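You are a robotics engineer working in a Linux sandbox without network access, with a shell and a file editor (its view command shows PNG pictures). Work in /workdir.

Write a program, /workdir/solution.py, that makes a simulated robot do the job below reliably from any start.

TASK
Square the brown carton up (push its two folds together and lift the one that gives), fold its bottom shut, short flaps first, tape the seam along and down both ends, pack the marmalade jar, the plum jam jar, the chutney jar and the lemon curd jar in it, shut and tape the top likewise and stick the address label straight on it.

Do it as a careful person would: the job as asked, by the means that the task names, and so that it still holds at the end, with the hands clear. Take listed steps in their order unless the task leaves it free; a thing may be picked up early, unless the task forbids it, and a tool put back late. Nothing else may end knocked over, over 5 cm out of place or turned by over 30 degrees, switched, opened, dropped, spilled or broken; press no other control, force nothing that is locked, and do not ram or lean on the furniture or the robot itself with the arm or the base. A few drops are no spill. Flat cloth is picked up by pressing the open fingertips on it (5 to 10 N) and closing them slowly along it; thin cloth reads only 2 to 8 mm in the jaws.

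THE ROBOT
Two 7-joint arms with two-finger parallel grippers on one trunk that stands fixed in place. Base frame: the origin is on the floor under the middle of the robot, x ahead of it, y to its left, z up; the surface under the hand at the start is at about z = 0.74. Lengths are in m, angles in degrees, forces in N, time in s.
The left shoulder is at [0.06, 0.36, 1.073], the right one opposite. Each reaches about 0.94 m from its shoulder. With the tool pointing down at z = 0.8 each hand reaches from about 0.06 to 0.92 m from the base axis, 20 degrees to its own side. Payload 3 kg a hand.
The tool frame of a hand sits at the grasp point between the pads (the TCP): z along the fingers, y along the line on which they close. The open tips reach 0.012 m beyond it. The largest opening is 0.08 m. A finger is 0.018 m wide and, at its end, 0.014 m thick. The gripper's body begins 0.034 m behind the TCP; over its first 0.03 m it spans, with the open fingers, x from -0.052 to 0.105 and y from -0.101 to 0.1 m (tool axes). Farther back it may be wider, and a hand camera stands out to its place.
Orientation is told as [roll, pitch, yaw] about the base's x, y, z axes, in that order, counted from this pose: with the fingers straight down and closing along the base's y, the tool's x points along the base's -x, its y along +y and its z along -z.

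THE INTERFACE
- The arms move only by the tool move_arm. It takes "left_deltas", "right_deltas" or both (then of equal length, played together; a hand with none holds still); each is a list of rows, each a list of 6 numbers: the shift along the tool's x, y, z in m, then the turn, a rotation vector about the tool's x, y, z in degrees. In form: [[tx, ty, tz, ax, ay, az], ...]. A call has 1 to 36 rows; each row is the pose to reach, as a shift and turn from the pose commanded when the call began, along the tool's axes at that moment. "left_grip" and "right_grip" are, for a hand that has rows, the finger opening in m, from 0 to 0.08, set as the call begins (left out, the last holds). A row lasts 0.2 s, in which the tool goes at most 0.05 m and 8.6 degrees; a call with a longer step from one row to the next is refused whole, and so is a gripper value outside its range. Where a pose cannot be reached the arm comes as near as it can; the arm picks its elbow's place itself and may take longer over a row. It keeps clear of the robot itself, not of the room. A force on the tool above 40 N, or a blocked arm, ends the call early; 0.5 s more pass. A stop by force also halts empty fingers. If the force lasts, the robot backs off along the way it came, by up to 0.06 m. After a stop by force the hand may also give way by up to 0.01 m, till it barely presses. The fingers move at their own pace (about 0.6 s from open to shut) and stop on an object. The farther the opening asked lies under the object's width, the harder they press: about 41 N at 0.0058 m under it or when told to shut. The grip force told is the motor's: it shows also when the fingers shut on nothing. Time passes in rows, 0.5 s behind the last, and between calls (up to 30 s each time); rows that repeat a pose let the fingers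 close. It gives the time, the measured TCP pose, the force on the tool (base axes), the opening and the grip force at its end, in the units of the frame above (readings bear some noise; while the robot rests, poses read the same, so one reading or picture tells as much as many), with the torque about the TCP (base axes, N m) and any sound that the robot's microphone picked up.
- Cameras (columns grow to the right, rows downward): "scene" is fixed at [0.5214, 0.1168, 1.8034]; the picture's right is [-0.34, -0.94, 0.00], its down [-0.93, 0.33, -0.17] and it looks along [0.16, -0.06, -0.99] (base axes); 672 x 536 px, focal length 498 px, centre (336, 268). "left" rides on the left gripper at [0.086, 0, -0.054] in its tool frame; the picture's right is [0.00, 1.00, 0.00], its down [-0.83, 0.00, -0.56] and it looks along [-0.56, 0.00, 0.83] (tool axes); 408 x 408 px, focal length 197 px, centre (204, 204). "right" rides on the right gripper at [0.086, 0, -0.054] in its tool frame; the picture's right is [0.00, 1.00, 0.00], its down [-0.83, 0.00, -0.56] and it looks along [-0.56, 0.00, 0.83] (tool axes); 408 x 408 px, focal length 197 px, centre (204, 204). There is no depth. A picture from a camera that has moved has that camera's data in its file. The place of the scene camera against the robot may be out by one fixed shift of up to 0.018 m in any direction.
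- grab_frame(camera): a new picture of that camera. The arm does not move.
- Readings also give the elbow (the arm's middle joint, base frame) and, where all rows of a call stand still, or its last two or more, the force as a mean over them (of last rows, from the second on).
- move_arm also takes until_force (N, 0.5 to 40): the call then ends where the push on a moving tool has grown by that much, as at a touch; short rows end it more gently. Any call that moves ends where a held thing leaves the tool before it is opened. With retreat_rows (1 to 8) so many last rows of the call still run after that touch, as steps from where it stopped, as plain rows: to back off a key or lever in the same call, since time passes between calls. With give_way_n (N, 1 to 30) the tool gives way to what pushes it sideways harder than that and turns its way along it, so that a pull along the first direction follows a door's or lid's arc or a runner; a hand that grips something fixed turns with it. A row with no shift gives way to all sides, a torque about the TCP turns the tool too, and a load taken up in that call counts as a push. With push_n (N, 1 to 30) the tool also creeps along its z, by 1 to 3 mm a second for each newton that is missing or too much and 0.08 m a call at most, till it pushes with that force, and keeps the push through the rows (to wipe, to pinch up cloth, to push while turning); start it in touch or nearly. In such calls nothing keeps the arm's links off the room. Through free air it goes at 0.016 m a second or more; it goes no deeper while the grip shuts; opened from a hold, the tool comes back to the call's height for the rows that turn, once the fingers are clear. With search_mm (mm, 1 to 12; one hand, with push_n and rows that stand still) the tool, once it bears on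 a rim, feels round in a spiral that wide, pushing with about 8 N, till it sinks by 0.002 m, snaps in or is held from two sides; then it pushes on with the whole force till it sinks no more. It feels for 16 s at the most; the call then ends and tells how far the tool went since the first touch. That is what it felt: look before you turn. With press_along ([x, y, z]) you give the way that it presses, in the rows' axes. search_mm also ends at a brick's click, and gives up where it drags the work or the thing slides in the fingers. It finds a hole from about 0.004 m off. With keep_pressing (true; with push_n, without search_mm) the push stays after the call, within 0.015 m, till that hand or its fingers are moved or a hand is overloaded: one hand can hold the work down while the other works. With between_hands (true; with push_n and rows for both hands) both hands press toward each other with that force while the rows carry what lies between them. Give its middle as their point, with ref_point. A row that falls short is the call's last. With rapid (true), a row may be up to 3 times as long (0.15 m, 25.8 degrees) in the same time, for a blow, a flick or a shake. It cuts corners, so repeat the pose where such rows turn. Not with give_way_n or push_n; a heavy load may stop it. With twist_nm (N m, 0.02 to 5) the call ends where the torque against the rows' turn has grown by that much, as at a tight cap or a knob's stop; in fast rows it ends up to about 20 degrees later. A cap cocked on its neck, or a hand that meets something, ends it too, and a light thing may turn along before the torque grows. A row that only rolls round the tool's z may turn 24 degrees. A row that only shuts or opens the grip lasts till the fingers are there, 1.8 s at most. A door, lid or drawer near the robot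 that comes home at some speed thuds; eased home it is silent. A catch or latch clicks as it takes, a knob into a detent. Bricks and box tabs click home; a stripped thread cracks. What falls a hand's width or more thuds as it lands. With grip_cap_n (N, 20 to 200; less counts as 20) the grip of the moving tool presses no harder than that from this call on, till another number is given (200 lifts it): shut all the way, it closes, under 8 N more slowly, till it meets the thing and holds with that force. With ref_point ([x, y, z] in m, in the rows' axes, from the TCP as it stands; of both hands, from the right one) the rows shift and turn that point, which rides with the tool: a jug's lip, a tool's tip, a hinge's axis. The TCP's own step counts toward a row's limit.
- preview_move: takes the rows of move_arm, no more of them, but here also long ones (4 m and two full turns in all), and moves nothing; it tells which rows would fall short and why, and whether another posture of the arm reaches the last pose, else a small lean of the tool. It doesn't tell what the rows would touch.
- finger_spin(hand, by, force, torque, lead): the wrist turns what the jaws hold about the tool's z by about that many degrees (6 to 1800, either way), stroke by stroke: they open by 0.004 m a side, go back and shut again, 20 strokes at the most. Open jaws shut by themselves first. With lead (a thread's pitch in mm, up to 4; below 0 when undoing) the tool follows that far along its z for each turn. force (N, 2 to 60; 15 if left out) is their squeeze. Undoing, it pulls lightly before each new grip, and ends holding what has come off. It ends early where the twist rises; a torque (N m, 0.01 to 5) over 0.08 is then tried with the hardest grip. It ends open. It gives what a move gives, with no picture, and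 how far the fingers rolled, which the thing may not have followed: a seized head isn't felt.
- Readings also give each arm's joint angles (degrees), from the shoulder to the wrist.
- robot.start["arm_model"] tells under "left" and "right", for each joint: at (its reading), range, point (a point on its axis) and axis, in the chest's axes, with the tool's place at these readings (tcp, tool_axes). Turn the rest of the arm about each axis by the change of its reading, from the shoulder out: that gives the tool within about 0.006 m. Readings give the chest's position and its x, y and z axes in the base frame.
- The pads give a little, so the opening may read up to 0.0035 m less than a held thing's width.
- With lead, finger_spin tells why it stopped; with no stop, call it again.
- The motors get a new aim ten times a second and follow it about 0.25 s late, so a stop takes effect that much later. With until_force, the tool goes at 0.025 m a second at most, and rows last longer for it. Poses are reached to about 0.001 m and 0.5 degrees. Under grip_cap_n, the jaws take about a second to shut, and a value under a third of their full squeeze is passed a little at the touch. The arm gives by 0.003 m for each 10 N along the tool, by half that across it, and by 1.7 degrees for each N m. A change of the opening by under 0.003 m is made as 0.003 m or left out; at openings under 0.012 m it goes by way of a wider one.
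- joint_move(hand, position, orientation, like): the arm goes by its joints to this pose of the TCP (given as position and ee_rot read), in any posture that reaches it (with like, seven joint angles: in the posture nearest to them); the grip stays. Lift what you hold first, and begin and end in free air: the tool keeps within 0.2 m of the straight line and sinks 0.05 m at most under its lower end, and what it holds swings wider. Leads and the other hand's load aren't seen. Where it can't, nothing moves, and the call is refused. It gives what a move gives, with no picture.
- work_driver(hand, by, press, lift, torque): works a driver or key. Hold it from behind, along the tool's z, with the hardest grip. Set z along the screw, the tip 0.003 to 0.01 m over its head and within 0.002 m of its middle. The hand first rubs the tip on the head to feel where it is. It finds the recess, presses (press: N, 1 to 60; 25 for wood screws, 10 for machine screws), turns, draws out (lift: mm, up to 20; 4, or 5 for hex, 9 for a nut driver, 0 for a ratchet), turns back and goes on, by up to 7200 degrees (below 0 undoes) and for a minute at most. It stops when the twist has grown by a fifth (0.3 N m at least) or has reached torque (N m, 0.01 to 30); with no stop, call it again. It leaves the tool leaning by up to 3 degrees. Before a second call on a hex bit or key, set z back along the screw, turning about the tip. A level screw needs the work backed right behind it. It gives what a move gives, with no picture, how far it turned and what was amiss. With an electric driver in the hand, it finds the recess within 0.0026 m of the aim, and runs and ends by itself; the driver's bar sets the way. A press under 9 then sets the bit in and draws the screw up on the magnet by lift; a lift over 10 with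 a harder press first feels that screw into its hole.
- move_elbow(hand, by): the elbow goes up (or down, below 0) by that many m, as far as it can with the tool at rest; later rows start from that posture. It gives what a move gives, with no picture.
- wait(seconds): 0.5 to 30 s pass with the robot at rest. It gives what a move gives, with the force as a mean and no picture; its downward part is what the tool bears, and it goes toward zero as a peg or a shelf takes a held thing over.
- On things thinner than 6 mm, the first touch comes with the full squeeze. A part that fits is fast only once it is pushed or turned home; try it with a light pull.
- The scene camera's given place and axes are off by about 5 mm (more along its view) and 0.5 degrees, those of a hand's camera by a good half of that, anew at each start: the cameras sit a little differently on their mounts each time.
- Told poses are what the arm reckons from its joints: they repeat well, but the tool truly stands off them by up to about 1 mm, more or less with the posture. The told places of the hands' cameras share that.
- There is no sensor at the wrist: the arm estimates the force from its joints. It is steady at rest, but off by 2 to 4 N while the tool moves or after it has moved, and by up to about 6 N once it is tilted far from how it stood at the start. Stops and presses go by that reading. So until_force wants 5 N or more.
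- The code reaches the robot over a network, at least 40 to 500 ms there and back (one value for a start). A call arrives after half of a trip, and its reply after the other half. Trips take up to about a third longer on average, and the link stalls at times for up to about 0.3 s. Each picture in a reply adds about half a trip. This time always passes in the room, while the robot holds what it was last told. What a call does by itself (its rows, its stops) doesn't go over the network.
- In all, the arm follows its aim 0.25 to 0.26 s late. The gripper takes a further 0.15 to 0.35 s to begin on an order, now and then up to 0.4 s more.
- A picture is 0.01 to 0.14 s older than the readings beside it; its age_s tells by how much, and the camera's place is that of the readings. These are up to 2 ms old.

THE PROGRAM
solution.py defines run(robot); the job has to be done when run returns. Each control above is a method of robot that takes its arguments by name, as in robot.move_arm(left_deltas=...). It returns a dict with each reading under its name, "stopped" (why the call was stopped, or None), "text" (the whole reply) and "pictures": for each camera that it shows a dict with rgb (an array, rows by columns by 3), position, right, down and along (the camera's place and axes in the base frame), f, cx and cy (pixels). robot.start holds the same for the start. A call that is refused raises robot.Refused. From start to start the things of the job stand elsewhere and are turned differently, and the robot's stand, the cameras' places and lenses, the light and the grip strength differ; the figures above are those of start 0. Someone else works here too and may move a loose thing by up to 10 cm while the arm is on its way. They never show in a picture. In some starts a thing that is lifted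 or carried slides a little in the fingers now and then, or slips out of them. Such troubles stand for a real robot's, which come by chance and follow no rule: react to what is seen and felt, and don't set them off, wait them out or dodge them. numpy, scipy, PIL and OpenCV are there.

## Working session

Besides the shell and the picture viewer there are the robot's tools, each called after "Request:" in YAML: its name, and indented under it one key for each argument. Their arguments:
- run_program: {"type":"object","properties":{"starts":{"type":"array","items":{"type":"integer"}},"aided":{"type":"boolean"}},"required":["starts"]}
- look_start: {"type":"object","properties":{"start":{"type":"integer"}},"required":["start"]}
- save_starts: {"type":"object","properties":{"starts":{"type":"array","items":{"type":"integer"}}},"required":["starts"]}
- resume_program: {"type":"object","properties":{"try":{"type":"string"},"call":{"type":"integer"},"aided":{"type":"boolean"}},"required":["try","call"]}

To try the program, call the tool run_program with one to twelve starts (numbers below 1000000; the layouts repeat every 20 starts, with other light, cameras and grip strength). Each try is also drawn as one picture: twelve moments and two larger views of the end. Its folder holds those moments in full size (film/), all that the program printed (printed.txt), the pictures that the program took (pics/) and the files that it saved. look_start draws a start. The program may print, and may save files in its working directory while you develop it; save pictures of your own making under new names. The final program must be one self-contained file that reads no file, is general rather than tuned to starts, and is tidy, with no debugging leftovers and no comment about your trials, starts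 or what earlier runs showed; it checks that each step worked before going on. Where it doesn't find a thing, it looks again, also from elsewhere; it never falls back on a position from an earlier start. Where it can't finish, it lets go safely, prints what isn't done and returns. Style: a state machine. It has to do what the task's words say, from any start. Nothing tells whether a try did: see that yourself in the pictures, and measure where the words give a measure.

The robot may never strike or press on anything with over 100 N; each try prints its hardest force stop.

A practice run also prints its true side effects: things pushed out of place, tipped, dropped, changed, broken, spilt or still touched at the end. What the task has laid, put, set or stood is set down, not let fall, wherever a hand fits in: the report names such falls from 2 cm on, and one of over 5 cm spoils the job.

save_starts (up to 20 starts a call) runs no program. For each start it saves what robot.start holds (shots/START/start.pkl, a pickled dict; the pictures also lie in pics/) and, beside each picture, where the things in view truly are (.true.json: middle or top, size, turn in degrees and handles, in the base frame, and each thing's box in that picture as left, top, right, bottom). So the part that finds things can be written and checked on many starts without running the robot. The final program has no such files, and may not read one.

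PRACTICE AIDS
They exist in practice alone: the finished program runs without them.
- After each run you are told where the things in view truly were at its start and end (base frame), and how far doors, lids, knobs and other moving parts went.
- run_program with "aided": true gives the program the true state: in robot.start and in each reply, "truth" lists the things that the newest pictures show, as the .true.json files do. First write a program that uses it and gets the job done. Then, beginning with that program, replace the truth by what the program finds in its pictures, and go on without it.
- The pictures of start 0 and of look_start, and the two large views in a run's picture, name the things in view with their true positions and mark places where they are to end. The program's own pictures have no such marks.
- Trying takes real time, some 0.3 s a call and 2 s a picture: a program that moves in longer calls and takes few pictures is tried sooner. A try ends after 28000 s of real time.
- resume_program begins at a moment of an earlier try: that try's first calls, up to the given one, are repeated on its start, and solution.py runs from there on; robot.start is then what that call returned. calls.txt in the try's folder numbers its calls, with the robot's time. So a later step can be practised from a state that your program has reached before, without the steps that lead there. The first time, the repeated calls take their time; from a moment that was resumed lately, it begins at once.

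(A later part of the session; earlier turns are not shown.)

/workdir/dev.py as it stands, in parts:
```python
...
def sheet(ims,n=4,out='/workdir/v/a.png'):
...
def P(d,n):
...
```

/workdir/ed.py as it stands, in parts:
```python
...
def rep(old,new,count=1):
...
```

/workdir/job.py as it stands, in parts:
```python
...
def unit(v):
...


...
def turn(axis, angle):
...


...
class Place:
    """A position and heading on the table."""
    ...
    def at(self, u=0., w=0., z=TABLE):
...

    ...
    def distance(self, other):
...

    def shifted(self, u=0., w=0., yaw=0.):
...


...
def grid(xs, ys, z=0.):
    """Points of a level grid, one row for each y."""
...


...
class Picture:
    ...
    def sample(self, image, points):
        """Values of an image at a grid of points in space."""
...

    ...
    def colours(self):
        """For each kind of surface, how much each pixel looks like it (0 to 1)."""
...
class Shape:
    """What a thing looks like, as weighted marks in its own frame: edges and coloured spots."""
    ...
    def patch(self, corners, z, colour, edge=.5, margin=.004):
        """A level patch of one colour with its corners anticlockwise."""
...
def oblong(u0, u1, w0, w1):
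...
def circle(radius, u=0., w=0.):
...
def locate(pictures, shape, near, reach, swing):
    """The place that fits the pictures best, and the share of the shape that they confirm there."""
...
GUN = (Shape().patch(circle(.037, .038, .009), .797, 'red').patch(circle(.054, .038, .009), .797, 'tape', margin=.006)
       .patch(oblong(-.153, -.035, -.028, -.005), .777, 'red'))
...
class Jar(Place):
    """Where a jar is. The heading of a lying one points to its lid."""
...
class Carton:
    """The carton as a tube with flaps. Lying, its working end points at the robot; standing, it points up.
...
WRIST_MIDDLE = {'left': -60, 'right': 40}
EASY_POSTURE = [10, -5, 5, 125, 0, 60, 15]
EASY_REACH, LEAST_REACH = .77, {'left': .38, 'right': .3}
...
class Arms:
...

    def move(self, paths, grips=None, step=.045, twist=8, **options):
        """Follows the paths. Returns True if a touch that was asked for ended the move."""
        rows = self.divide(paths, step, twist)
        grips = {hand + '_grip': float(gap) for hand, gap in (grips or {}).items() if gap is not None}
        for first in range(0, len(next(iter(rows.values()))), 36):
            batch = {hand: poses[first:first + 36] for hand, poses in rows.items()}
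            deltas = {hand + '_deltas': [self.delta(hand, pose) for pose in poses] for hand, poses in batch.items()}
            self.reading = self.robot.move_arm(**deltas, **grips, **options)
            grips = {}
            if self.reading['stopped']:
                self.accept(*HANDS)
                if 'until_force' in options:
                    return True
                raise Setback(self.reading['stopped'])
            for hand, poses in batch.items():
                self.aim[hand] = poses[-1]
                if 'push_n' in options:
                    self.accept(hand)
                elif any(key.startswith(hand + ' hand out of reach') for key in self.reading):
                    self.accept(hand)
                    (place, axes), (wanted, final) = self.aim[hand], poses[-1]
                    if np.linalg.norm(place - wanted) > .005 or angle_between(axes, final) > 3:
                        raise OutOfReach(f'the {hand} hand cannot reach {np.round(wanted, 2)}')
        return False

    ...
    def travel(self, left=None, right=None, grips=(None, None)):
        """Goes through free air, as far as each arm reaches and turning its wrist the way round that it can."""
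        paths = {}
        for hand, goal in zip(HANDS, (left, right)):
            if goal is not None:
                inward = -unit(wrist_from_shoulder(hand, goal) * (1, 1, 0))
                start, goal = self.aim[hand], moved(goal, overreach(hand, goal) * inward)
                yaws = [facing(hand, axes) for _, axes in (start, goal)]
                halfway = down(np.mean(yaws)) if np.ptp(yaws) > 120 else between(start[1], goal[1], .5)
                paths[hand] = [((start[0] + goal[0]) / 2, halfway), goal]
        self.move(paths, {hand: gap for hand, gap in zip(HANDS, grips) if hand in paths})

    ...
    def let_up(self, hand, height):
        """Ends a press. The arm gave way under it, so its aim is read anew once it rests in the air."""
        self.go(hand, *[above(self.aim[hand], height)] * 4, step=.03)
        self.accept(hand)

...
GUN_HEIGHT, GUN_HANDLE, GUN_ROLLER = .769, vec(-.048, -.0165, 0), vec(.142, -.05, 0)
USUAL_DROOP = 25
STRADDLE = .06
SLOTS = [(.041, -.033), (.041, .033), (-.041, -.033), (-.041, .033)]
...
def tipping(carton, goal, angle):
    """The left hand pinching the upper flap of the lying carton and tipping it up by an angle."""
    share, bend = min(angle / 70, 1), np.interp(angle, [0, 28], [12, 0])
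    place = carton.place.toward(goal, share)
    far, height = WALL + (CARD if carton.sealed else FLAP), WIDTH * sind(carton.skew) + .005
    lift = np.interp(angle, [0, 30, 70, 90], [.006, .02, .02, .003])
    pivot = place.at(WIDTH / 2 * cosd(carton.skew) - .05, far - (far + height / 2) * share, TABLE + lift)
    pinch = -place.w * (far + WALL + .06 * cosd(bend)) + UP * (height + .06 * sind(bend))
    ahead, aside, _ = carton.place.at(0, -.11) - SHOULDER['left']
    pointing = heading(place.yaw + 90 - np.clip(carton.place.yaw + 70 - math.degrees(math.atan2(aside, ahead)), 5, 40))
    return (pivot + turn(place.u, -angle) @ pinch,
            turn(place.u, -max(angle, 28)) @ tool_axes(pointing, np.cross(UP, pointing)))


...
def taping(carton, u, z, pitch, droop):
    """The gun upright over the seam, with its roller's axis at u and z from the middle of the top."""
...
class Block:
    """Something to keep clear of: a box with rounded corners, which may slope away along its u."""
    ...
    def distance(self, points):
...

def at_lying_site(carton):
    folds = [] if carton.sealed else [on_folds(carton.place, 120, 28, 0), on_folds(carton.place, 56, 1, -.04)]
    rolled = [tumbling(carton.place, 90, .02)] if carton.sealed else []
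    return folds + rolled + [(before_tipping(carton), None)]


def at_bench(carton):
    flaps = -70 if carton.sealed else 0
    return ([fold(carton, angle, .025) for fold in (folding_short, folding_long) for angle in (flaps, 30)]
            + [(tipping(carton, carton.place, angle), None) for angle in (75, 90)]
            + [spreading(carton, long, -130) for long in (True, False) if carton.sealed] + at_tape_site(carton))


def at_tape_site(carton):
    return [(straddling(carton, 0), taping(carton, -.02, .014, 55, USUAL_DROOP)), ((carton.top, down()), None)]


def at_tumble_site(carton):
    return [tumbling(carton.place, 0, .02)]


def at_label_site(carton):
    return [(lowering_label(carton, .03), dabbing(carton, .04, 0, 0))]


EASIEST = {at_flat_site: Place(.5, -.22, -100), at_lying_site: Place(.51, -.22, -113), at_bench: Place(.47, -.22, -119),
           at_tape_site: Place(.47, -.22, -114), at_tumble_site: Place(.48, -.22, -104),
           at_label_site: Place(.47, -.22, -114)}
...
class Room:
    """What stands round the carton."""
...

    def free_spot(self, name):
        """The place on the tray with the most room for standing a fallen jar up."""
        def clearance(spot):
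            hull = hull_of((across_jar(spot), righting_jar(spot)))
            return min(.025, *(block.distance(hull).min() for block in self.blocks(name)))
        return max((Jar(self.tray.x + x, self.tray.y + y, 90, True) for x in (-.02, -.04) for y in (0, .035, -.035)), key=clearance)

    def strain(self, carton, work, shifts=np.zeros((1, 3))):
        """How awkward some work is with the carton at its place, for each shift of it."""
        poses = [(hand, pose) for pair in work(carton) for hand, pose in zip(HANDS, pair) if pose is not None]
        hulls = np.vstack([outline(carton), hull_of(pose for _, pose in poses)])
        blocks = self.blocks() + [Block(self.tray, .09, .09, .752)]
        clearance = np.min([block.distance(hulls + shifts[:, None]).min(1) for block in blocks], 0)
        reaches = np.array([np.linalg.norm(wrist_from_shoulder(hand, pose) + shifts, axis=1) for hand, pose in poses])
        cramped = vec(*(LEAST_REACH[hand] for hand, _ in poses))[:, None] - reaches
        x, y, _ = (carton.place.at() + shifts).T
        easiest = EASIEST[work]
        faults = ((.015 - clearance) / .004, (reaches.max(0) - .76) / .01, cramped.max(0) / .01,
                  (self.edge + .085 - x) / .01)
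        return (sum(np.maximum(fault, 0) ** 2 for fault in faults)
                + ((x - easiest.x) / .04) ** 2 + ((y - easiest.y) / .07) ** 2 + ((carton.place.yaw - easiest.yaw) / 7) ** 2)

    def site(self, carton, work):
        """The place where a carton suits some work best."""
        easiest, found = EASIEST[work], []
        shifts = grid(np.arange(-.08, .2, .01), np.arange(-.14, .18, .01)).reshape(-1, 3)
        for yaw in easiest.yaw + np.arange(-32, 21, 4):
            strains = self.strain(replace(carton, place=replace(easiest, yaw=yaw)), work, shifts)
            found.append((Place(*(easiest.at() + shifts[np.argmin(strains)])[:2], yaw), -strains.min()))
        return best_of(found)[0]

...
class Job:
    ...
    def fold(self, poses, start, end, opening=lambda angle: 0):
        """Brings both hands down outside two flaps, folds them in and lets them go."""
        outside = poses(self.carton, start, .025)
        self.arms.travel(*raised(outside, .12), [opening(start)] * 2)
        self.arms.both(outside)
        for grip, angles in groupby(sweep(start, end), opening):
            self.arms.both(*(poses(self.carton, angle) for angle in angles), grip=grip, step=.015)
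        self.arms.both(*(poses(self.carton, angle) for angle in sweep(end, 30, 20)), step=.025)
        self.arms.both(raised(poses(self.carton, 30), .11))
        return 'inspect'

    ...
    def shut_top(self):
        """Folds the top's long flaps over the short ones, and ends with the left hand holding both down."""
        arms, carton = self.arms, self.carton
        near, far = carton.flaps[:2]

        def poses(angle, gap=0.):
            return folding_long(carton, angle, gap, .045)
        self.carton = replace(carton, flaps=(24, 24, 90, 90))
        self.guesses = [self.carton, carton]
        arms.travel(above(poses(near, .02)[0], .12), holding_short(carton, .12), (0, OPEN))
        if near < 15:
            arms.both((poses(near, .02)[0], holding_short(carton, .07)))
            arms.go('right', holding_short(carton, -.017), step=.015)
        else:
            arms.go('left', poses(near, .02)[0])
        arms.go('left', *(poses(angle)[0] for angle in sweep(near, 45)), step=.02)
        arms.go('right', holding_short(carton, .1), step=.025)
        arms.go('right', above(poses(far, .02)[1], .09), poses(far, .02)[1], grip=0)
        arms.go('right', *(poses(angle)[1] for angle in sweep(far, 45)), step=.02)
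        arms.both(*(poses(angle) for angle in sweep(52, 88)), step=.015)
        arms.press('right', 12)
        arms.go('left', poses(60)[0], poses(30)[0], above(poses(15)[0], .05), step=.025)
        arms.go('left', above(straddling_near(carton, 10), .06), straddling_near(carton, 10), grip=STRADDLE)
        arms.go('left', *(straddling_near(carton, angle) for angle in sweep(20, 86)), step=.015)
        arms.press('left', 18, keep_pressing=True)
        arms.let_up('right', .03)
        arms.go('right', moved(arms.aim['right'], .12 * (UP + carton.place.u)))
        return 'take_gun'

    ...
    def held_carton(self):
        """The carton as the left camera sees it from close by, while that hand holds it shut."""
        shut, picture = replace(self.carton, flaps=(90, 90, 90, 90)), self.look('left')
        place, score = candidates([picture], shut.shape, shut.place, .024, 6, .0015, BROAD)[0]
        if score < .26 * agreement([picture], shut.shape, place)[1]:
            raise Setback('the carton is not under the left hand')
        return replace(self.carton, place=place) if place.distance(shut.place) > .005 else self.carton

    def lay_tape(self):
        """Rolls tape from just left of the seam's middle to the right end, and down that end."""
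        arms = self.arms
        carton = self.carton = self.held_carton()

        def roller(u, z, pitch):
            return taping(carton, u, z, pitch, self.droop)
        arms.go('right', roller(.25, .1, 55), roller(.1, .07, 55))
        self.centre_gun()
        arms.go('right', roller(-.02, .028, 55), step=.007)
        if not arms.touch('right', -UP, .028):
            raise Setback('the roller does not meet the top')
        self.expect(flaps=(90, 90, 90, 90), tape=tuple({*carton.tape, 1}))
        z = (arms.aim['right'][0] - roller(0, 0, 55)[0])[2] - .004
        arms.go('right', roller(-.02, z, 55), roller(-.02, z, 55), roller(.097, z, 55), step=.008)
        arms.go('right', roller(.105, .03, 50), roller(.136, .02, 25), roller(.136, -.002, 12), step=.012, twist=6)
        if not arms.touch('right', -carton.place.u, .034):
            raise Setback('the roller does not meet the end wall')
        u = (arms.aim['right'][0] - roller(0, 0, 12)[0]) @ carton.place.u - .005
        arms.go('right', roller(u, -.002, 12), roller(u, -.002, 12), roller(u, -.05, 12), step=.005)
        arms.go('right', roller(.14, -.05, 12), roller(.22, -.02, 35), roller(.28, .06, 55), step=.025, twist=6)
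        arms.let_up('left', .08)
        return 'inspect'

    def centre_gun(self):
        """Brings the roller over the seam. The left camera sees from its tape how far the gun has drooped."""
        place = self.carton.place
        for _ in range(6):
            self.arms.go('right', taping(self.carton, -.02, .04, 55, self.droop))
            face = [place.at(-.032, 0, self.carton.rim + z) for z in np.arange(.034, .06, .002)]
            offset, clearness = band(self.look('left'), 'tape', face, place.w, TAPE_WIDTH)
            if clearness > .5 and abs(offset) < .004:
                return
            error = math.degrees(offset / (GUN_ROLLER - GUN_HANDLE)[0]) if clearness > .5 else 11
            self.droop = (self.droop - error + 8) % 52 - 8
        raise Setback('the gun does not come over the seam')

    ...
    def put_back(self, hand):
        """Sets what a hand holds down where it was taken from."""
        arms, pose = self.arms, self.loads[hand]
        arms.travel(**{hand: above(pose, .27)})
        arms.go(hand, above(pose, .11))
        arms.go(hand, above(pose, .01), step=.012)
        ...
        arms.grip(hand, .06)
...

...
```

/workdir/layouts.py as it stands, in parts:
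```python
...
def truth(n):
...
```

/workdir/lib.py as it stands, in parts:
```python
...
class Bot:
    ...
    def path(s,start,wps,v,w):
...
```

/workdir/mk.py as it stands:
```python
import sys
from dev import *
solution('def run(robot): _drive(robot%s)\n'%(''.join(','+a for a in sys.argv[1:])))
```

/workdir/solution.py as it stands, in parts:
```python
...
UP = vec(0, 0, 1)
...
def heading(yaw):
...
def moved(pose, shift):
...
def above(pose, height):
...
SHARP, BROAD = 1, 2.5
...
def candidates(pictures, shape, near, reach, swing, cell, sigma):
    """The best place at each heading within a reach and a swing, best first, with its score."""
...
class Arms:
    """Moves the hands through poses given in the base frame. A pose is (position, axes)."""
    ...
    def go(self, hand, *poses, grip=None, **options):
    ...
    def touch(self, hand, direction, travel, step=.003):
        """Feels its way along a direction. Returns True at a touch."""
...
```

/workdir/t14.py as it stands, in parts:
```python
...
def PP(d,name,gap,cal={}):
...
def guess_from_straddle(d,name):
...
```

View /workdir/v/a.png

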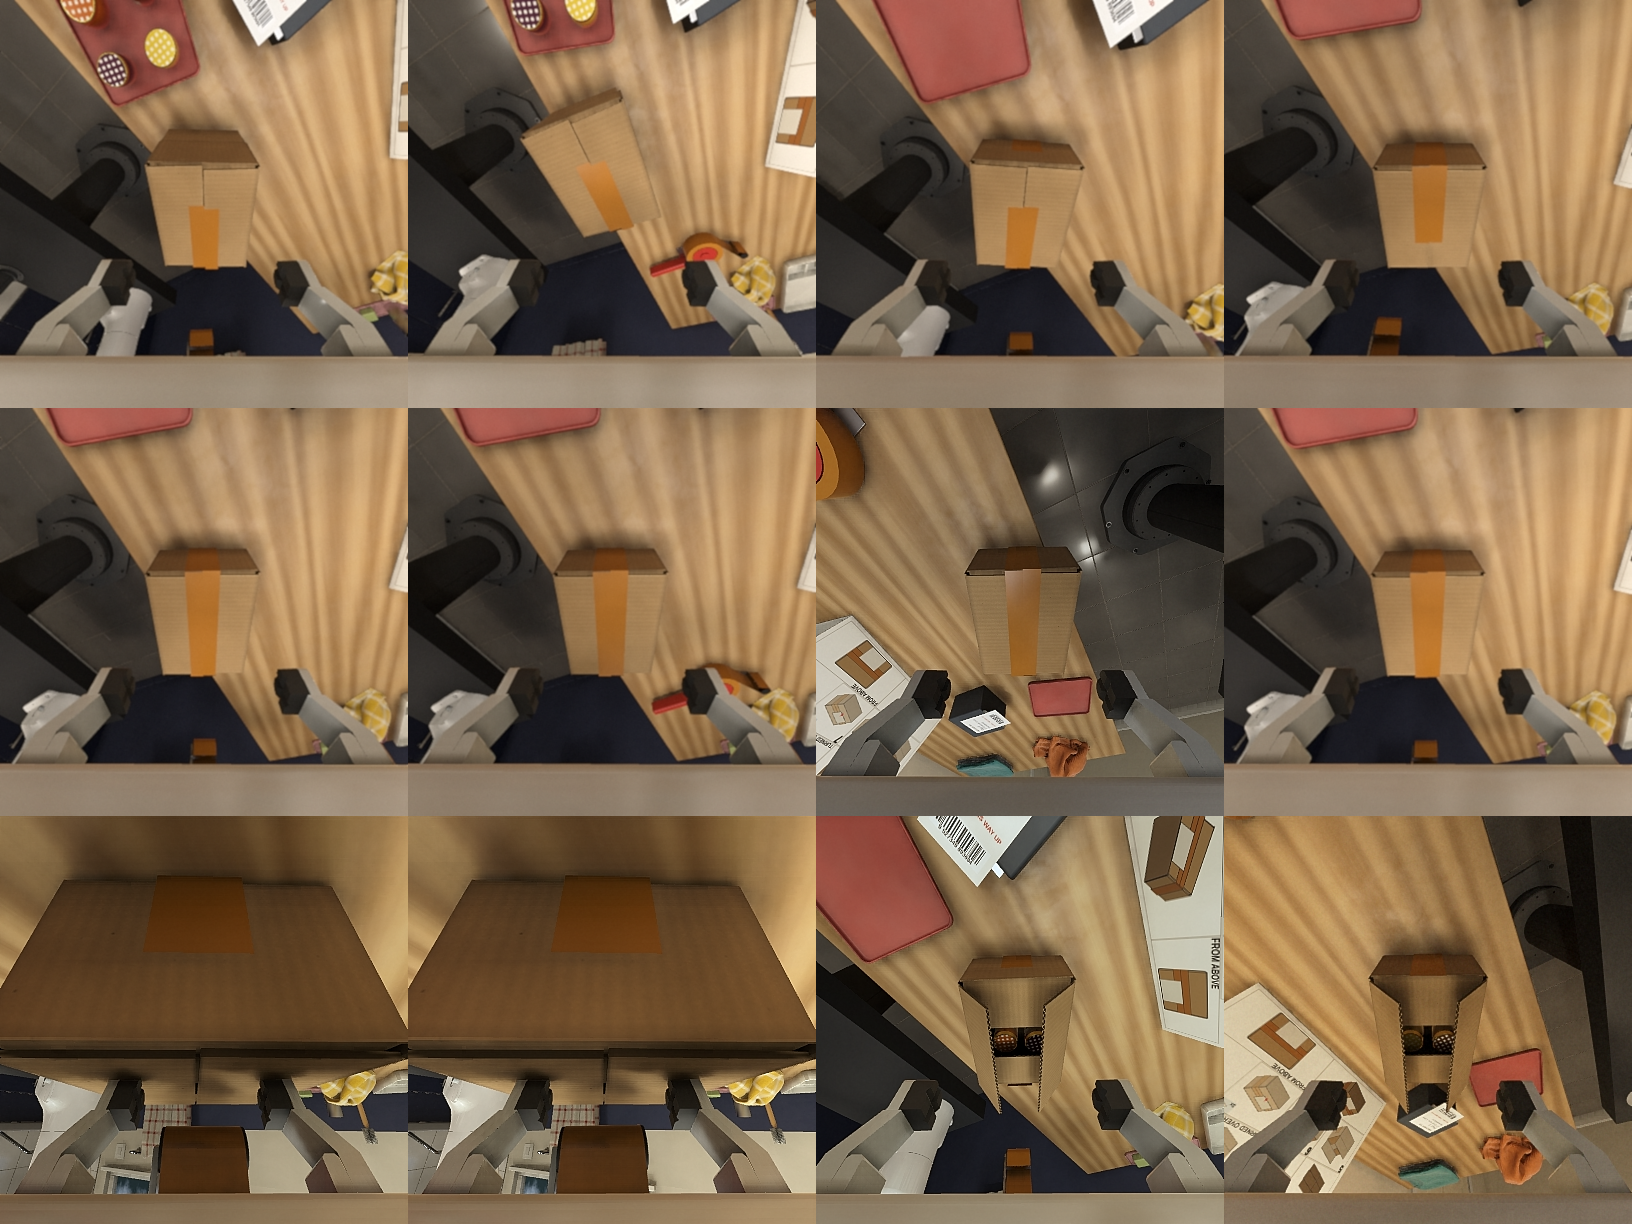

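```bash
cd /workdir; cat > t15.py <<'E'
import sys,glob,re,numpy as np
rows=[]
for d in sorted(sum([glob.glob('runs/%s*'%a) for a in sys.argv[1:]],[])):
    try: T=open(d+'/trace.txt').read()
    except: continue
    for part in T.split('== ')[1:]:
        if not part.startswith('lay_tape'): continue
        L=part.split('\n'); k=[i for i,l in enumerate(L) if '. band' in l]
        if not k: continue
        M=[l for l in L[k[-1]+1:] if re.match(r'   \d',l)]
        if len(M)<6: continue
        g=lambda l:(np.array(eval(re.search(r'R (\[.*?\])',l)[1])),np.array(eval(re.search(r'F(\[.*?\])',l)[1])))
        (p0,f0),(p1,f1),(p2,f2),(p3,f3),(p4,f4),(p5,f5)=map(g,M[:6])
        h=lambda l:(re.search('heard: (.*?)( STOP|$)',l) or [0,''])[1].replace(', ',',').strip()
        rows.append('%-8s %s down %4.1f dFz %4.1f end dz %4.1f Fz %4.1f [%s|%s] wall %4.1f [%s|%s]'%(d[5:8]+'_'+d.split('start')[1],'top' if p0[2]<1.08 else 'bot',(p0-p1)[2]*1e3,(f1-f0)[2],(p2-p1)[2]*1e3,(f2-f0)[2],h(M[1]),h(M[2]),np.linalg.norm(p3-p4)*1e3,h(M[4]),h(M[5])))
if __name__=='__main__':
    rows.sort(key=lambda r:float(r.split('down')[1].split()[0])); print('\n'.join(rows[:14]+['...']+rows[14::9])); print(len(rows))
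E
python3 t15.py 064 065 067
```

```text
067_20   top down  7.0 dFz  1.5 end dz  0.0 Fz  7.4 [rip|rip,rip,rip] wall  8.6 [rip|rip,snap,rip]
065_8    bot down  8.0 dFz -1.5 end dz -2.0 Fz  6.3 [rip|rip,rip] wall  9.0 [rip|rip]
067_20   bot down  8.0 dFz  0.2 end dz -2.0 Fz  5.9 [rip|rip,rip] wall  5.1 [rip|rip]
067_20   top down  8.0 dFz  0.6 end dz  0.0 Fz  5.5 [rip|rip,rip,rip] wall  5.9 [rip|rip,snap,rip]
067_23   bot down  8.0 dFz  0.7 end dz -3.0 Fz  5.6 [rip|rip,rip,rip] wall  8.9 [rip|rip]
064_1    bot down  9.0 dFz  0.3 end dz -1.0 Fz  7.0 [rip|rip,rip,rip] wall  8.7 [rip|rip]
067_17   top down  9.0 dFz  0.2 end dz -3.0 Fz  2.2 [rip|snap] wall 11.2 [rip|rip,snap,rip]
067_23   top down  9.0 dFz  2.6 end dz -2.0 Fz  5.3 [|rip,snap] wall  6.7 [rip|rip,snap,rip]
067_30   top down  9.0 dFz -0.8 end dz  0.0 Fz  3.1 [rip|rip,rip,rip] wall 10.8 [rip|rip,snap,rip]
064_5    bot down 10.0 dFz  0.0 end dz -2.0 Fz  5.2 [rip|rip,rip,rip] wall  9.8 [rip|rip]
064_6    top down 10.0 dFz  0.3 end dz -2.0 Fz  6.7 [rip|rip,rip] wall  5.9 [rip|rip,snap,rip]
065_18   bot down 10.0 dFz -0.7 end dz -2.0 Fz  5.3 [rip|rip,rip] wall  9.9 [rip|rip]
065_8    top down 10.0 dFz -1.0 end dz -1.0 Fz  5.3 [rip|rip,rip] wall  6.5 [rip|rip,snap,rip]
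065_8    top down 10.0 dFz -1.8 end dz -1.0 Fz  6.1 [rip|rip,rip,rip] wall  8.6 [rip|rip,snap,rip]
...
065_9    bot down 10.0 dFz  0.6 end dz -2.0 Fz  4.5 [rip|rip,rip,rip] wall  9.8 [rip|rip]
064_11   top down 11.0 dFz -0.1 end dz  0.0 Fz  5.3 [rip|rip,rip,rip] wall 10.9 [rip|rip,snap,rip]
065_7    bot down 11.0 dFz -0.3 end dz -1.0 Fz  4.5 [rip|rip,rip,rip] wall 15.3 [rip|rip]
064_11   bot down 12.0 dFz  3.1 end dz  0.0 Fz  5.6 [rip|rip,rip,rip] wall 11.7 [rip|rip]
065_16   top down 12.0 dFz -1.7 end dz -1.0 Fz  5.4 [rip|rip,rip] wall  8.1 [rip|rip,snap,rip]
067_17   top down 12.0 dFz  1.9 end dz -1.0 Fz  4.7 [rip|rip,rip,rip] wall  9.4 [rip|rip,snap,rip]
065_17   top down 13.0 dFz  0.8 end dz -1.0 Fz  7.1 [rip|rip,rip,rip] wall 14.8 [rip|rip,snap,rip]
065_9    top down 13.0 dFz -1.5 end dz  0.0 Fz  4.0 [rip|rip,rip,rip] wall 12.2 [rip|rip,snap,rip]
065_16   bot down 14.0 dFz  0.5 end dz -1.0 Fz  5.2 [rip|rip,rip,rip] wall 15.3 [rip|rip]
064_0    bot down 16.0 dFz  0.9 end dz  0.0 Fz  5.5 [rip|rip,rip] wall 11.7 [rip|rip]
96
```

```bash
cd /workdir; python3 - <<'E'
import glob,os
for d,name in(('075_start217','322_left'),('075_start207','335_left')):
    pics=[os.path.basename(f)[:-4] for f in sorted(glob.glob('runs/%s/pics/*.png'%d)) if '/000_' not in f]
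    calls=[l.split()[0] for l in open('runs/%s/calls.txt'%d) if 'grab' in l]
    print(d,len(pics),len(calls),calls[pics.index(name)])
from t14 import *
for d,n in(('075_start217','316_left'),('075_start207','330_left')):
    c=guess_from_straddle(d,n); pic=PP(d,n,.055); print(c.place,candidates([pic],c.shape,c.place,.024,6,.0015,BROAD)[0][0])
E
cat > exp1.py <<'E'
def run(robot):
    arms=Arms(robot); out=open('log.txt','w',buffering=1)
    def say(tag):
        r=arms.reading; print(tag,r['right_position'],r['right_ft_force'],r['right_ft_torque'],'L',r['left_ft_force'],[l for l in r['text'].split('\n') if 'heard' in l],r['stopped'] and 'STOP',file=out)
    p,R=arms.aim['right']
    from itertools import count
    lp,lR=arms.aim['left']; u=heading(YAW)
    say('start')
    arms.go('right',above(arms.aim['right'],-.012),step=.007); say('down')
    arms.touch('right',-UP,.028); say('touch'); robot.grab_frame(camera='left'); robot.grab_frame(camera='scene')
    a=above(arms.aim['right'],-.004)
    arms.go('right',a,a,step=.008); say('press'); robot.grab_frame(camera='left')
    for k in(1,2,3,4):
        arms.go('right',moved(a,u*.117*k/4),step=.008); say('roll')
    robot.grab_frame(camera='left')
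    print(open('log.txt').read())
E
(cat job_075.py; echo "YAW=-118"; cat exp1.py) > solution.py
```

```text
075_start217 78 78 280
075_start207 76 76 294
Place(x=np.float64(0.46032348739431383), y=np.float64(-0.26208162270367424), yaw=-116.39102946086014) Place(x=np.float64(0.46032348739431383), y=np.float64(-0.25158162270367423), yaw=np.float64(-114.41351067885515))
Place(x=np.float64(0.48151267172097423), y=np.float64(-0.2067631630756654), yaw=-118.08036132386928) Place(x=np.float64(0.48151267172097423), y=np.float64(-0.19926316307566538), yaw=np.float64(-121.04663949687676))
```

Request:
resume_program:
  try: "075_start207"
  call: 294

```text
start 207: the program ran to its end; ended at 614 s after 11 calls; force stops 1, the hardest at 40 N; side effects: parcel back top is still touched; parcel front top is still touched; parcel gun is still touched; picture: runs/077_start207/film.png
truly, at the start (base frame, m): marmalade jar middle [0.457, 0.124, 0.771], turned 157.0 degrees; brown carton inside top [0.476, -0.231, 0.818], turned -73.0 degrees; plum jam jar middle [0.376, 0.139, 0.771], turned 166.0 degrees; chutney jar middle [0.442, 0.044, 0.771], turned 175.0 degrees; lemon curd jar middle [0.361, 0.059, 0.771], turned -176.0 degrees; address label middle [0.598, 0.05, 0.815], turned -78.0 degrees; brown carton left wall middle [0.51, -0.189, 0.748], turned to 2.0 degrees (shut 90.0, open 0.0); brown carton left top flap middle [0.591, -0.164, 0.748], turned to 0.0 degrees (shut 90.0, open 0.0); brown carton front top flap middle [0.604, -0.192, 0.742], turned to 0.0 degrees (shut 90.0, open 0.0); brown carton left bottom flap middle [0.429, -0.214, 0.748], turned to 0.0 degrees (shut 90.0, open 0.0); brown carton front bottom flap middle [0.434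, -0.244, 0.742], turned to 0.0 degrees (shut 90.0, open 0.0); brown carton back wall middle [0.563, -0.361, 0.751], turned to 178.0 degrees (shut 90.0, open 0.0); brown carton back top flap middle [0.648, -0.335, 0.751], turned to 0.0 degrees (shut 90.0, open 0.0); brown carton back bottom flap middle [0.478, -0.387, 0.751], turned to 0.0 degrees (shut 90.0, open 0.0); carton leaflet middle [0.826, -0.201, 0.873], turned -93.0 degrees; label feeder middle [0.623, 0.055, 0.777], turned -78.0 degrees
truly, at the end (base frame, m): brown carton middle [0.412, -0.162, 0.792], turned 59.0 degrees; address label middle [0.597, 0.05, 0.815], turned -78.0 degrees; brown carton right top flap middle [0.515, -0.141, 0.839], turned to 90.0 degrees (shut 90.0, open 0.0); brown carton right wall middle [0.534, -0.108, 0.792], turned to 89.0 degrees (shut 90.0, open 0.0); brown carton back top flap middle [0.513, -0.219, 0.843], turned to 90.3 degrees (shut 90.0, open 0.0); red tape gun middle [0.417, -0.316, 1.001], turned 60.0 degrees; brown carton front top flap middle [0.445, -0.182, 0.843], turned to 90.3 degrees (shut 90.0, open 0.0); brown carton back wall middle [0.546, -0.238, 0.792], turned to 91.0 degrees (shut 90.0, open 0.0); brown carton left top flap middle [0.444, -0.259, 0.839], turned to 90.0 degrees (shut 90.0, open 0.0); brown carton left wall middle [0.425, -0.292, 0.792], turned to 89.0 degrees (shut 90.0, open 0.0); label feeder middle [0.623, 0.056, 0.777], turned -78.0 degrees; red tray middle [0.409, 0.092, 0.746], turned 169.0 degrees; carton leaflet middle [0.826, -0.201, 0.873], turned -93.0 degrees
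truly, parts that move: brown carton left wall turns from 90 (shut) to 0 (open) degrees: 2 at the start, 2 to 103 on the way, 89 at the end; brown carton left top flap turns from 90 (shut) to 0 (open) degrees: 0 at the start, -132.1 to 118.7 on the way, 90 at the end; brown carton front top flap turns from 90 (shut) to 0 (open) degrees: 0 at the start, -132 to 90.3 on the way, 90.3 at the end; brown carton left bottom flap turns from 90 (shut) to 0 (open) degrees: 0 at the start, 0 to 164.3 on the way, 89.7 at the end; brown carton front bottom flap turns from 90 (shut) to 0 (open) degrees: 0 at the start, -0.8 to 90.3 on the way, 90 at the end; brown carton back wall turns from 90 (shut) to 0 (open) degrees: 178 at the start, 77 to 178 on the way, 91 at the end; brown carton back top flap turns from 90 (shut) to 0 (open) degrees: 0 at the start, -129.2 to 90.3 on the way, 90.3 at the end; brown carton back bottom flap turns from 90 (shut) to 0 (open) degrees: 0 at the start, -17.8 to 90.3 on the way, 90 at the end
start [0.4501, -0.2513, 1.0575] [1.4, 0.4, -6.7] [-0.04, 0.27, 0.12] L [-3.1, 1.7, 18.7] [] None
down [0.4497, -0.2513, 1.0459] [1.7, 1.0, -4.8] [-0.21, 0.24, 0.34] L [-3.4, 1.7, 18.8] [] None
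touch [0.4495, -0.2518, 1.0392] [0.9, -1.8, -4.9] [-0.14, 0.28, 0.09] L [-2.5, 2.1, 18.9] [] STOP
press [0.4497, -0.2531, 1.0359] [-2.2, -4.9, -1.0] [-0.35, 0.49, 0.32] L [-2.4, 2.1, 18.7] [] None
roll [0.4362, -0.2769, 1.0347] [2.3, 1.2, -5.3] [0.19, 0.41, 0.18] L [-2.6, 2.2, 19.3] [] None
roll [0.4227, -0.303, 1.0349] [2.1, 3.0, -5.7] [-0.22, 0.29, 0.28] L [-2.6, 2.1, 19.2] [] None
roll [0.4092, -0.329, 1.0347] [2.5, 1.9, -4.2] [-0.03, 0.29, 0.28] L [-2.6, 2.4, 19.3] [] None
roll [0.3952, -0.3547, 1.0346] [1.1, 3.0, -3.4] [0.17, 0.06, 0.2] L [-2.3, 1.8, 19.0] [] None
```

```bash
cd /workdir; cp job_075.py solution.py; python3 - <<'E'
from dev import *
fs=sorted(glob.glob('runs/077_start207/pics/*.png')); print(fs)
sheet([cv2.resize(np.array(Image.open(f).convert('RGB')),(612,612)) for f in fs[-4:]],2)
E
```

```text
['runs/077_start207/pics/336_left.png', 'runs/077_start207/pics/339_left.png', 'runs/077_start207/pics/340_scene.png', 'runs/077_start207/pics/342_left.png', 'runs/077_start207/pics/347_left.png']
```

View /workdir/v/a.png

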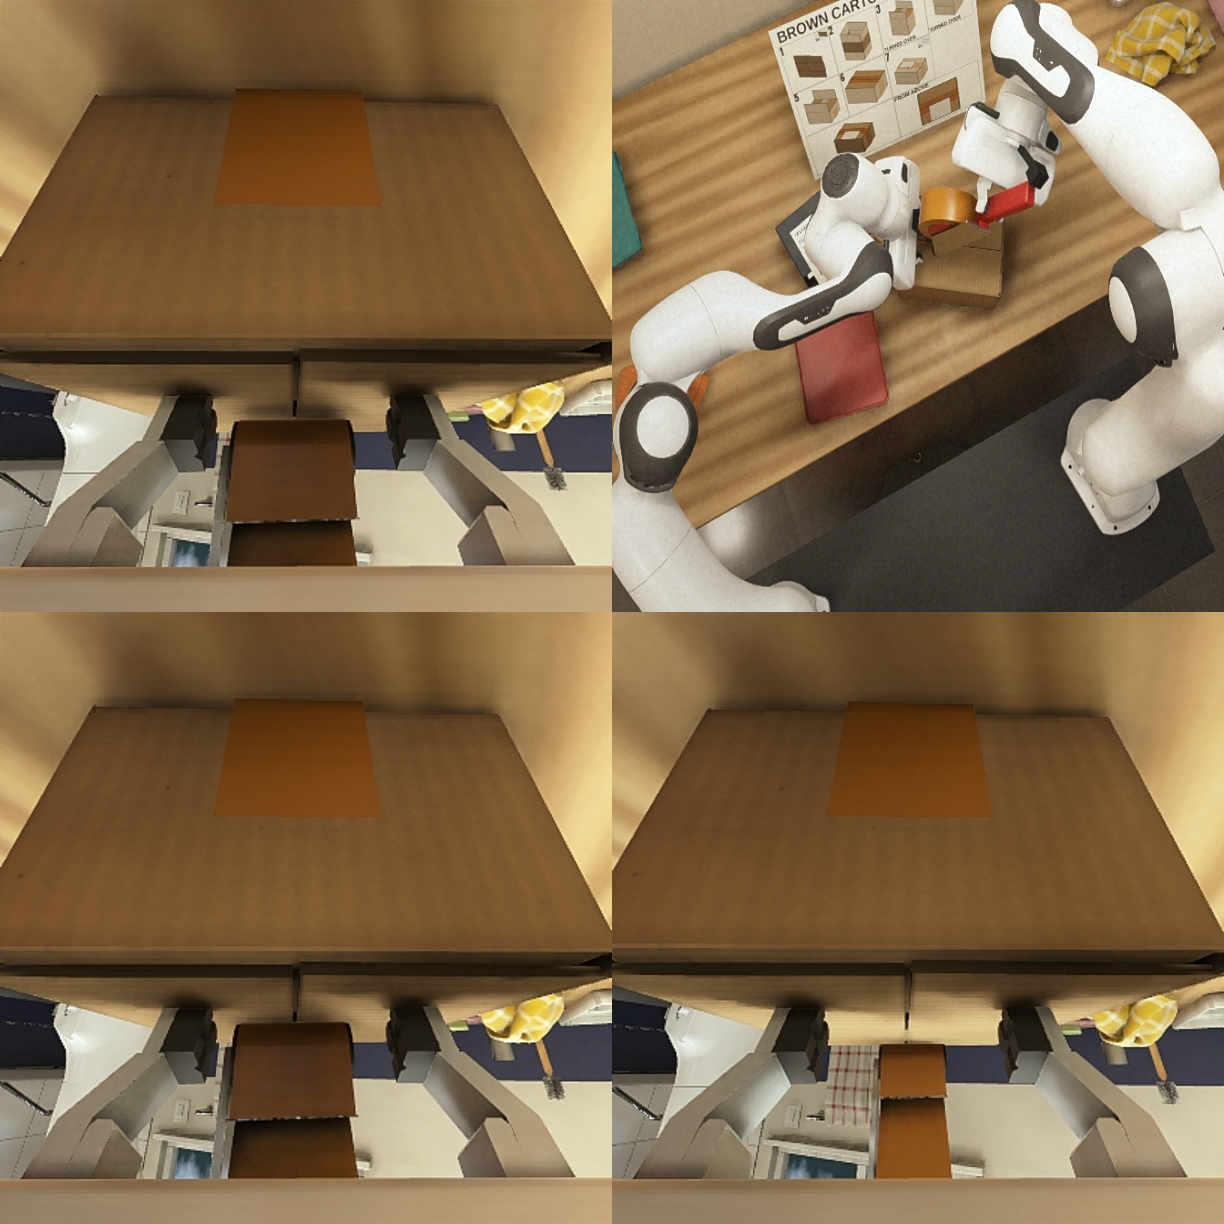

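```bash
cd /workdir; cat ed.py; python3 - <<'E'
from ed import rep
rep("USUAL_DROOP = 25\nSTRADDLE = .06","USUAL_DROOP, GUN_PITCH = 25, 48\nSTRADDLE, STAND_OFF = .06, .03")
rep("taping(carton, -.02, .014, 55, USUAL_DROOP)","taping(carton, -.02, .014, GUN_PITCH, USUAL_DROOP)")
rep("""        def roller(u, z, pitch):
            return taping(carton, u, z, pitch, self.droop)
        arms.go('right', roller(.25, .1, 55), roller(.1, .07, 55))
        self.centre_gun()
        arms.go('right', roller(-.02, .028, 55), step=.007)""","""        def roller(u, z, pitch=GUN_PITCH):
            return taping(carton, u, z, pitch, self.droop)
        arms.go('right', roller(.25, .1), roller(.1, .07), step=FAST)
        self.centre_gun()
        arms.go('right', roller(-.02, .028), step=.007)""")
rep("roller(0, 0, 55)[0])[2]","roller(0, 0)[0])[2]")
rep("roller(-.02, z, 55), roller(-.02, z, 55), roller(.097, z, 55)","roller(-.02, z), roller(-.02, z), roller(.097, z)")
rep("roller(.105, .03, 50)","roller(.105, .03)")
rep("roller(.28, .06, 55), step=.025, twist=6)","roller(.28, .06), twist=6)")
rep("taping(self.carton, -.02, .04, 55, self.droop)","taping(self.carton, -.02, .04, GUN_PITCH, self.droop)")
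rep("score < .26 *","score < .2 *")
rep("[.006, .02, .02, .003]","[.006, .02, .02, .007]")
rep("fold(carton, angle, .025) for","fold(carton, angle, STAND_OFF) for")
rep("outside = poses(self.carton, start, .025)","outside = poses(self.carton, start, STAND_OFF)")
s=open('src/h_job.py').read()
s=s.replace("poses(near, .02)","poses(near, STAND_OFF)").replace("poses(far, .02)","poses(far, STAND_OFF)").replace(", step=.025)",")").replace(", step=.03)",")")
open('src/h_job.py','w').write(s)
rep("EASY_POSTURE = [","FAST, CAREFUL = .045, .025\nEASY_POSTURE = [")
rep("step=.045, twist=8","step=CAREFUL, twist=8")
rep("if hand in paths})","if hand in paths}, step=FAST)")
rep("height)] * 4, step=.03)","height)] * 4)")
# planner
rep('''    def free_spot(self, name):''','''    def crowding(self, points):
        """By how much a standing carton at some points is too near for a hand to take the gun."""
        return .15 - Block(self.gun.shifted(*GUN_HANDLE[:2]), .03, .1, 1.).distance(points)

    def easiest(self, work):
        return replace(EASIEST[work], x=max(EASIEST[work].x, self.edge + .14))

    def free_spot(self, name):''')
rep('''        x, y, _ = (carton.place.at() + shifts).T
        easiest = EASIEST[work]
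''','''        middles, easiest = carton.place.at() + shifts, self.easiest(work)
        x, y, _ = middles.T
''')
rep("(self.edge + .085 - x) / .01)","(self.edge + .085 - x) / .01, carton.standing * self.crowding(middles) / .004)")
rep("easiest, found = EASIEST[work], []","easiest, found = self.easiest(work), []")
rep("np.arange(-.08, .2, .01)","np.arange(-.1, .15, .01)")
rep('''        """Sets what a hand holds down where it was taken from."""
        arms, pose = self.arms, self.loads[hand]
''','''        """Sets what a hand holds down where it was taken from. If that is blocked, the next try is farther out."""
        arms, pose = self.arms, self.loads[hand]
        self.loads[hand] = moved(pose, .025 * unit((pose[0] - self.carton.top) * (1, 1, 0)))
''')
E
cat > t16.py <<'E'
import importlib,sys
from layouts import *
import job,job_075
def room(M,n):
    t=truth(n); P=lambda p:M.Place(p.x,p.y,p.yaw)
    edge=.53 if n==0 else min((.23,.28,.33),key=lambda e:abs(t['flat'].x-.17-e))
    leaf=M.Place(edge+.44,t['flat'].y) if not t['leaflet'] else M.Place(t['leaflet'].x-.09,t['leaflet'].y,t['leaflet'].yaw+90)
    return M.Room(edge,leaf,P(t['tray']),M.Place(t['label'].x,t['label'].y,t['label'].yaw+90),P(t['gun']),{i:M.Jar(j.x,j.y) for i,j in enumerate(t['jars'])})
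for n in range(20):
    o=[]
    for w,kw in(('at_lying_site',dict(skew=60)),('at_bench',dict(standing=True,skew=60)),('at_tape_site',dict(standing=True,skew=90,tape=(1,))),('at_tumble_site',dict(standing=True,skew=90,tape=(1,))),('at_lying_site',dict(sealed=True,skew=90)),('at_bench',dict(standing=True,sealed=True,skew=90)),('at_label_site',dict(standing=True,sealed=True,skew=90,tape=(1,)))):
        r=[]
        for M in(job_075,job):
            R=room(M,n); c=M.Carton(M.Place(),**kw); s=R.site(c,getattr(M,w)); r.append((s.x,s.y,s.yaw,R.strain(M.replace(c,place=s),getattr(M,w))[0]))
        if abs(r[0][0]-r[1][0])+abs(r[0][1]-r[1][1])>.015 or r[1][3]>8: o.append('\n   %-14s %s'%(w+'S'*('sealed' in kw),' -> '.join('%.2f %.2f %.0f (%.0f)'%x for x in r)))
    print(n,*o)
E
python3 t16.py
```

```text
import glob
def rep(old,new,count=1):
    hits=[f for f in sorted(glob.glob('/workdir/src/*.py')) if old in open(f).read()]
    assert len(hits)==1,(hits,old)
    s=open(hits[0]).read(); assert count==0 or s.count(old)==count,(s.count(old),old)
    open(hits[0],'w').write(s.replace(old,new))
0 
   at_lying_site  0.61 -0.22 -113 (6) -> 0.66 -0.19 -109 (1) 
   at_bench       0.60 -0.09 -119 (18) -> 0.61 -0.07 -123 (10) 
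   at_tape_site   0.61 -0.16 -114 (13) -> 0.64 -0.13 -114 (2) 
   at_tumble_site 0.61 -0.22 -104 (11) -> 0.67 -0.22 -104 (0) 
   at_benchS      0.59 -0.10 -123 (21) -> 0.60 -0.08 -127 (13) 
   at_label_siteS 0.61 -0.19 -114 (13) -> 0.64 -0.17 -110 (2)
1
2
3
4
5
6
7
8
9
10 
   at_benchS      0.46 -0.20 -115 (0) -> 0.45 -0.23 -115 (1)
11
12
13 
   at_bench       0.47 -0.20 -119 (0) -> 0.47 -0.16 -119 (1) 
   at_tape_site   0.47 -0.20 -114 (0) -> 0.47 -0.16 -114 (1) 
   at_tumble_site 0.48 -0.20 -104 (0) -> 0.48 -0.16 -104 (1) 
   at_benchS      0.47 -0.17 -115 (1) -> 0.49 -0.16 -119 (1) 
   at_label_siteS 0.47 -0.20 -114 (0) -> 0.47 -0.16 -114 (1)
14
15
16
17
18
19
```

```bash
cd /workdir; cat x.py x0.py; python3 - <<'E'
from dev import *
d='065_start15'; ims=[]
mir=lambda cs:[(x,-y) for x,y in cs][::-1]
F=Shape().patch(mir(circle(.054,.038,.009)),.79,'tape',margin=.006).patch(mir(oblong(-.153,-.035,-.028,-.005)),.777,'red')
for n in(124,131,133):
    p=P(d,n); pl,q=locate([p],F,Place(.44,-.535,10),.3,180); print(n,pl,q,locate([p],GUN,Place(.44,-.535,10),.3,180))
    pts=grid(np.arange(-.18,.18,.0007),np.arange(.1,-.1,-.0007),.795); W=pl.at(z=0)+pts@turn(UP,pl.yaw).T
    ims.append(np.hstack([p.sample(p.rgb,W),np.dstack([p.sample(p.colours[k],W)*255 for k in('red','tape','white')])]))
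sheet(ims,1)
E
```

```text
"""experiment: x.py 'run_start' call  < body (has job, arms, spy)"""
import sys
from dev import *
body=''.join('        '+l for l in sys.stdin)
solution('''
def run(robot):
    def experiment(job):
        arms=job.arms; spy=job.robot; say=spy.say
%s
        raise _Halt('experiment')
    state=_pk.load(open('/workdir/runs/%s/state_%03d.pkl','rb'))['state']
    Job.experiment=experiment
    _drive(robot,resume=(%r,%d),first='experiment')
'''%(body,sys.argv[1],int(sys.argv[2]),sys.argv[1],int(sys.argv[2])))
"""experiment from a fresh start, after the survey: x0.py < body"""
import sys
from dev import *
body=''.join('        '+l for l in sys.stdin)
solution('''
def run(robot):
    def experiment(job):
        arms=job.arms; spy=job.robot; say=spy.say
%s
        raise _Halt('experiment')
    Job.experiment=experiment
    real=Job.survey
    def survey(job): real(job); return 'experiment'
    Job.survey=survey
    _drive(robot)
'''%body)
124 Place(x=np.float64(0.3074), y=np.float64(-0.3726), yaw=np.float64(-79.48798182666908)) 0.20742233138839436 (Place(x=np.float64(0.3034), y=np.float64(-0.3716), yaw=np.float64(-98.09975071927741)), np.float64(0.16431983022438892))
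131 Place(x=np.float64(0.3196), y=np.float64(-0.4066), yaw=np.float64(-117.25255940527549)) 0.2714327376409872 (Place(x=np.float64(0.307), y=np.float64(-0.47540000000000004), yaw=np.float64(95.48428735558473)), np.float64(0.16027585438319614))
133 Place(x=np.float64(0.2636), y=np.float64(-0.44260000000000005), yaw=np.float64(55.33913468606329)) 0.2822253475952839 (Place(x=np.float64(0.15599999999999997), y=np.float64(-0.5988000000000001), yaw=np.float64(-124.50249263669848)), np.float64(0.36765042933805475))
```

View /workdir/v/a.png

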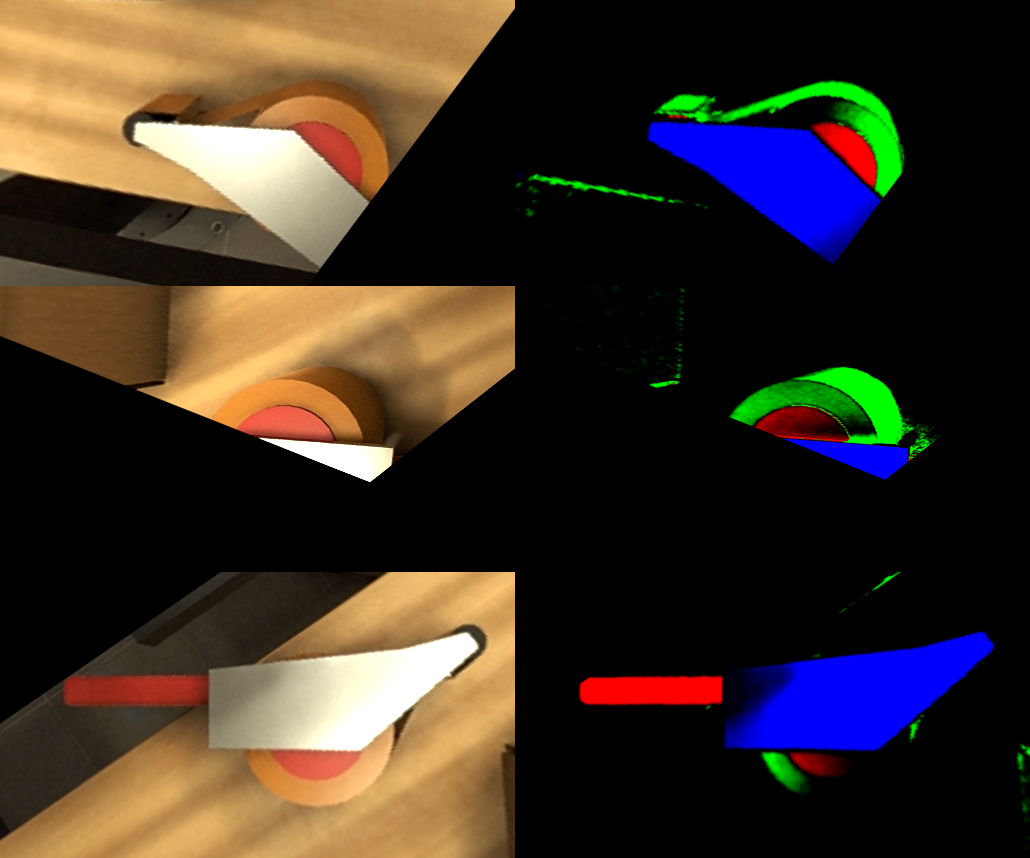

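```bash
cd /workdir; python3 mk.py setbacks=5
```

```text
(no output)
```

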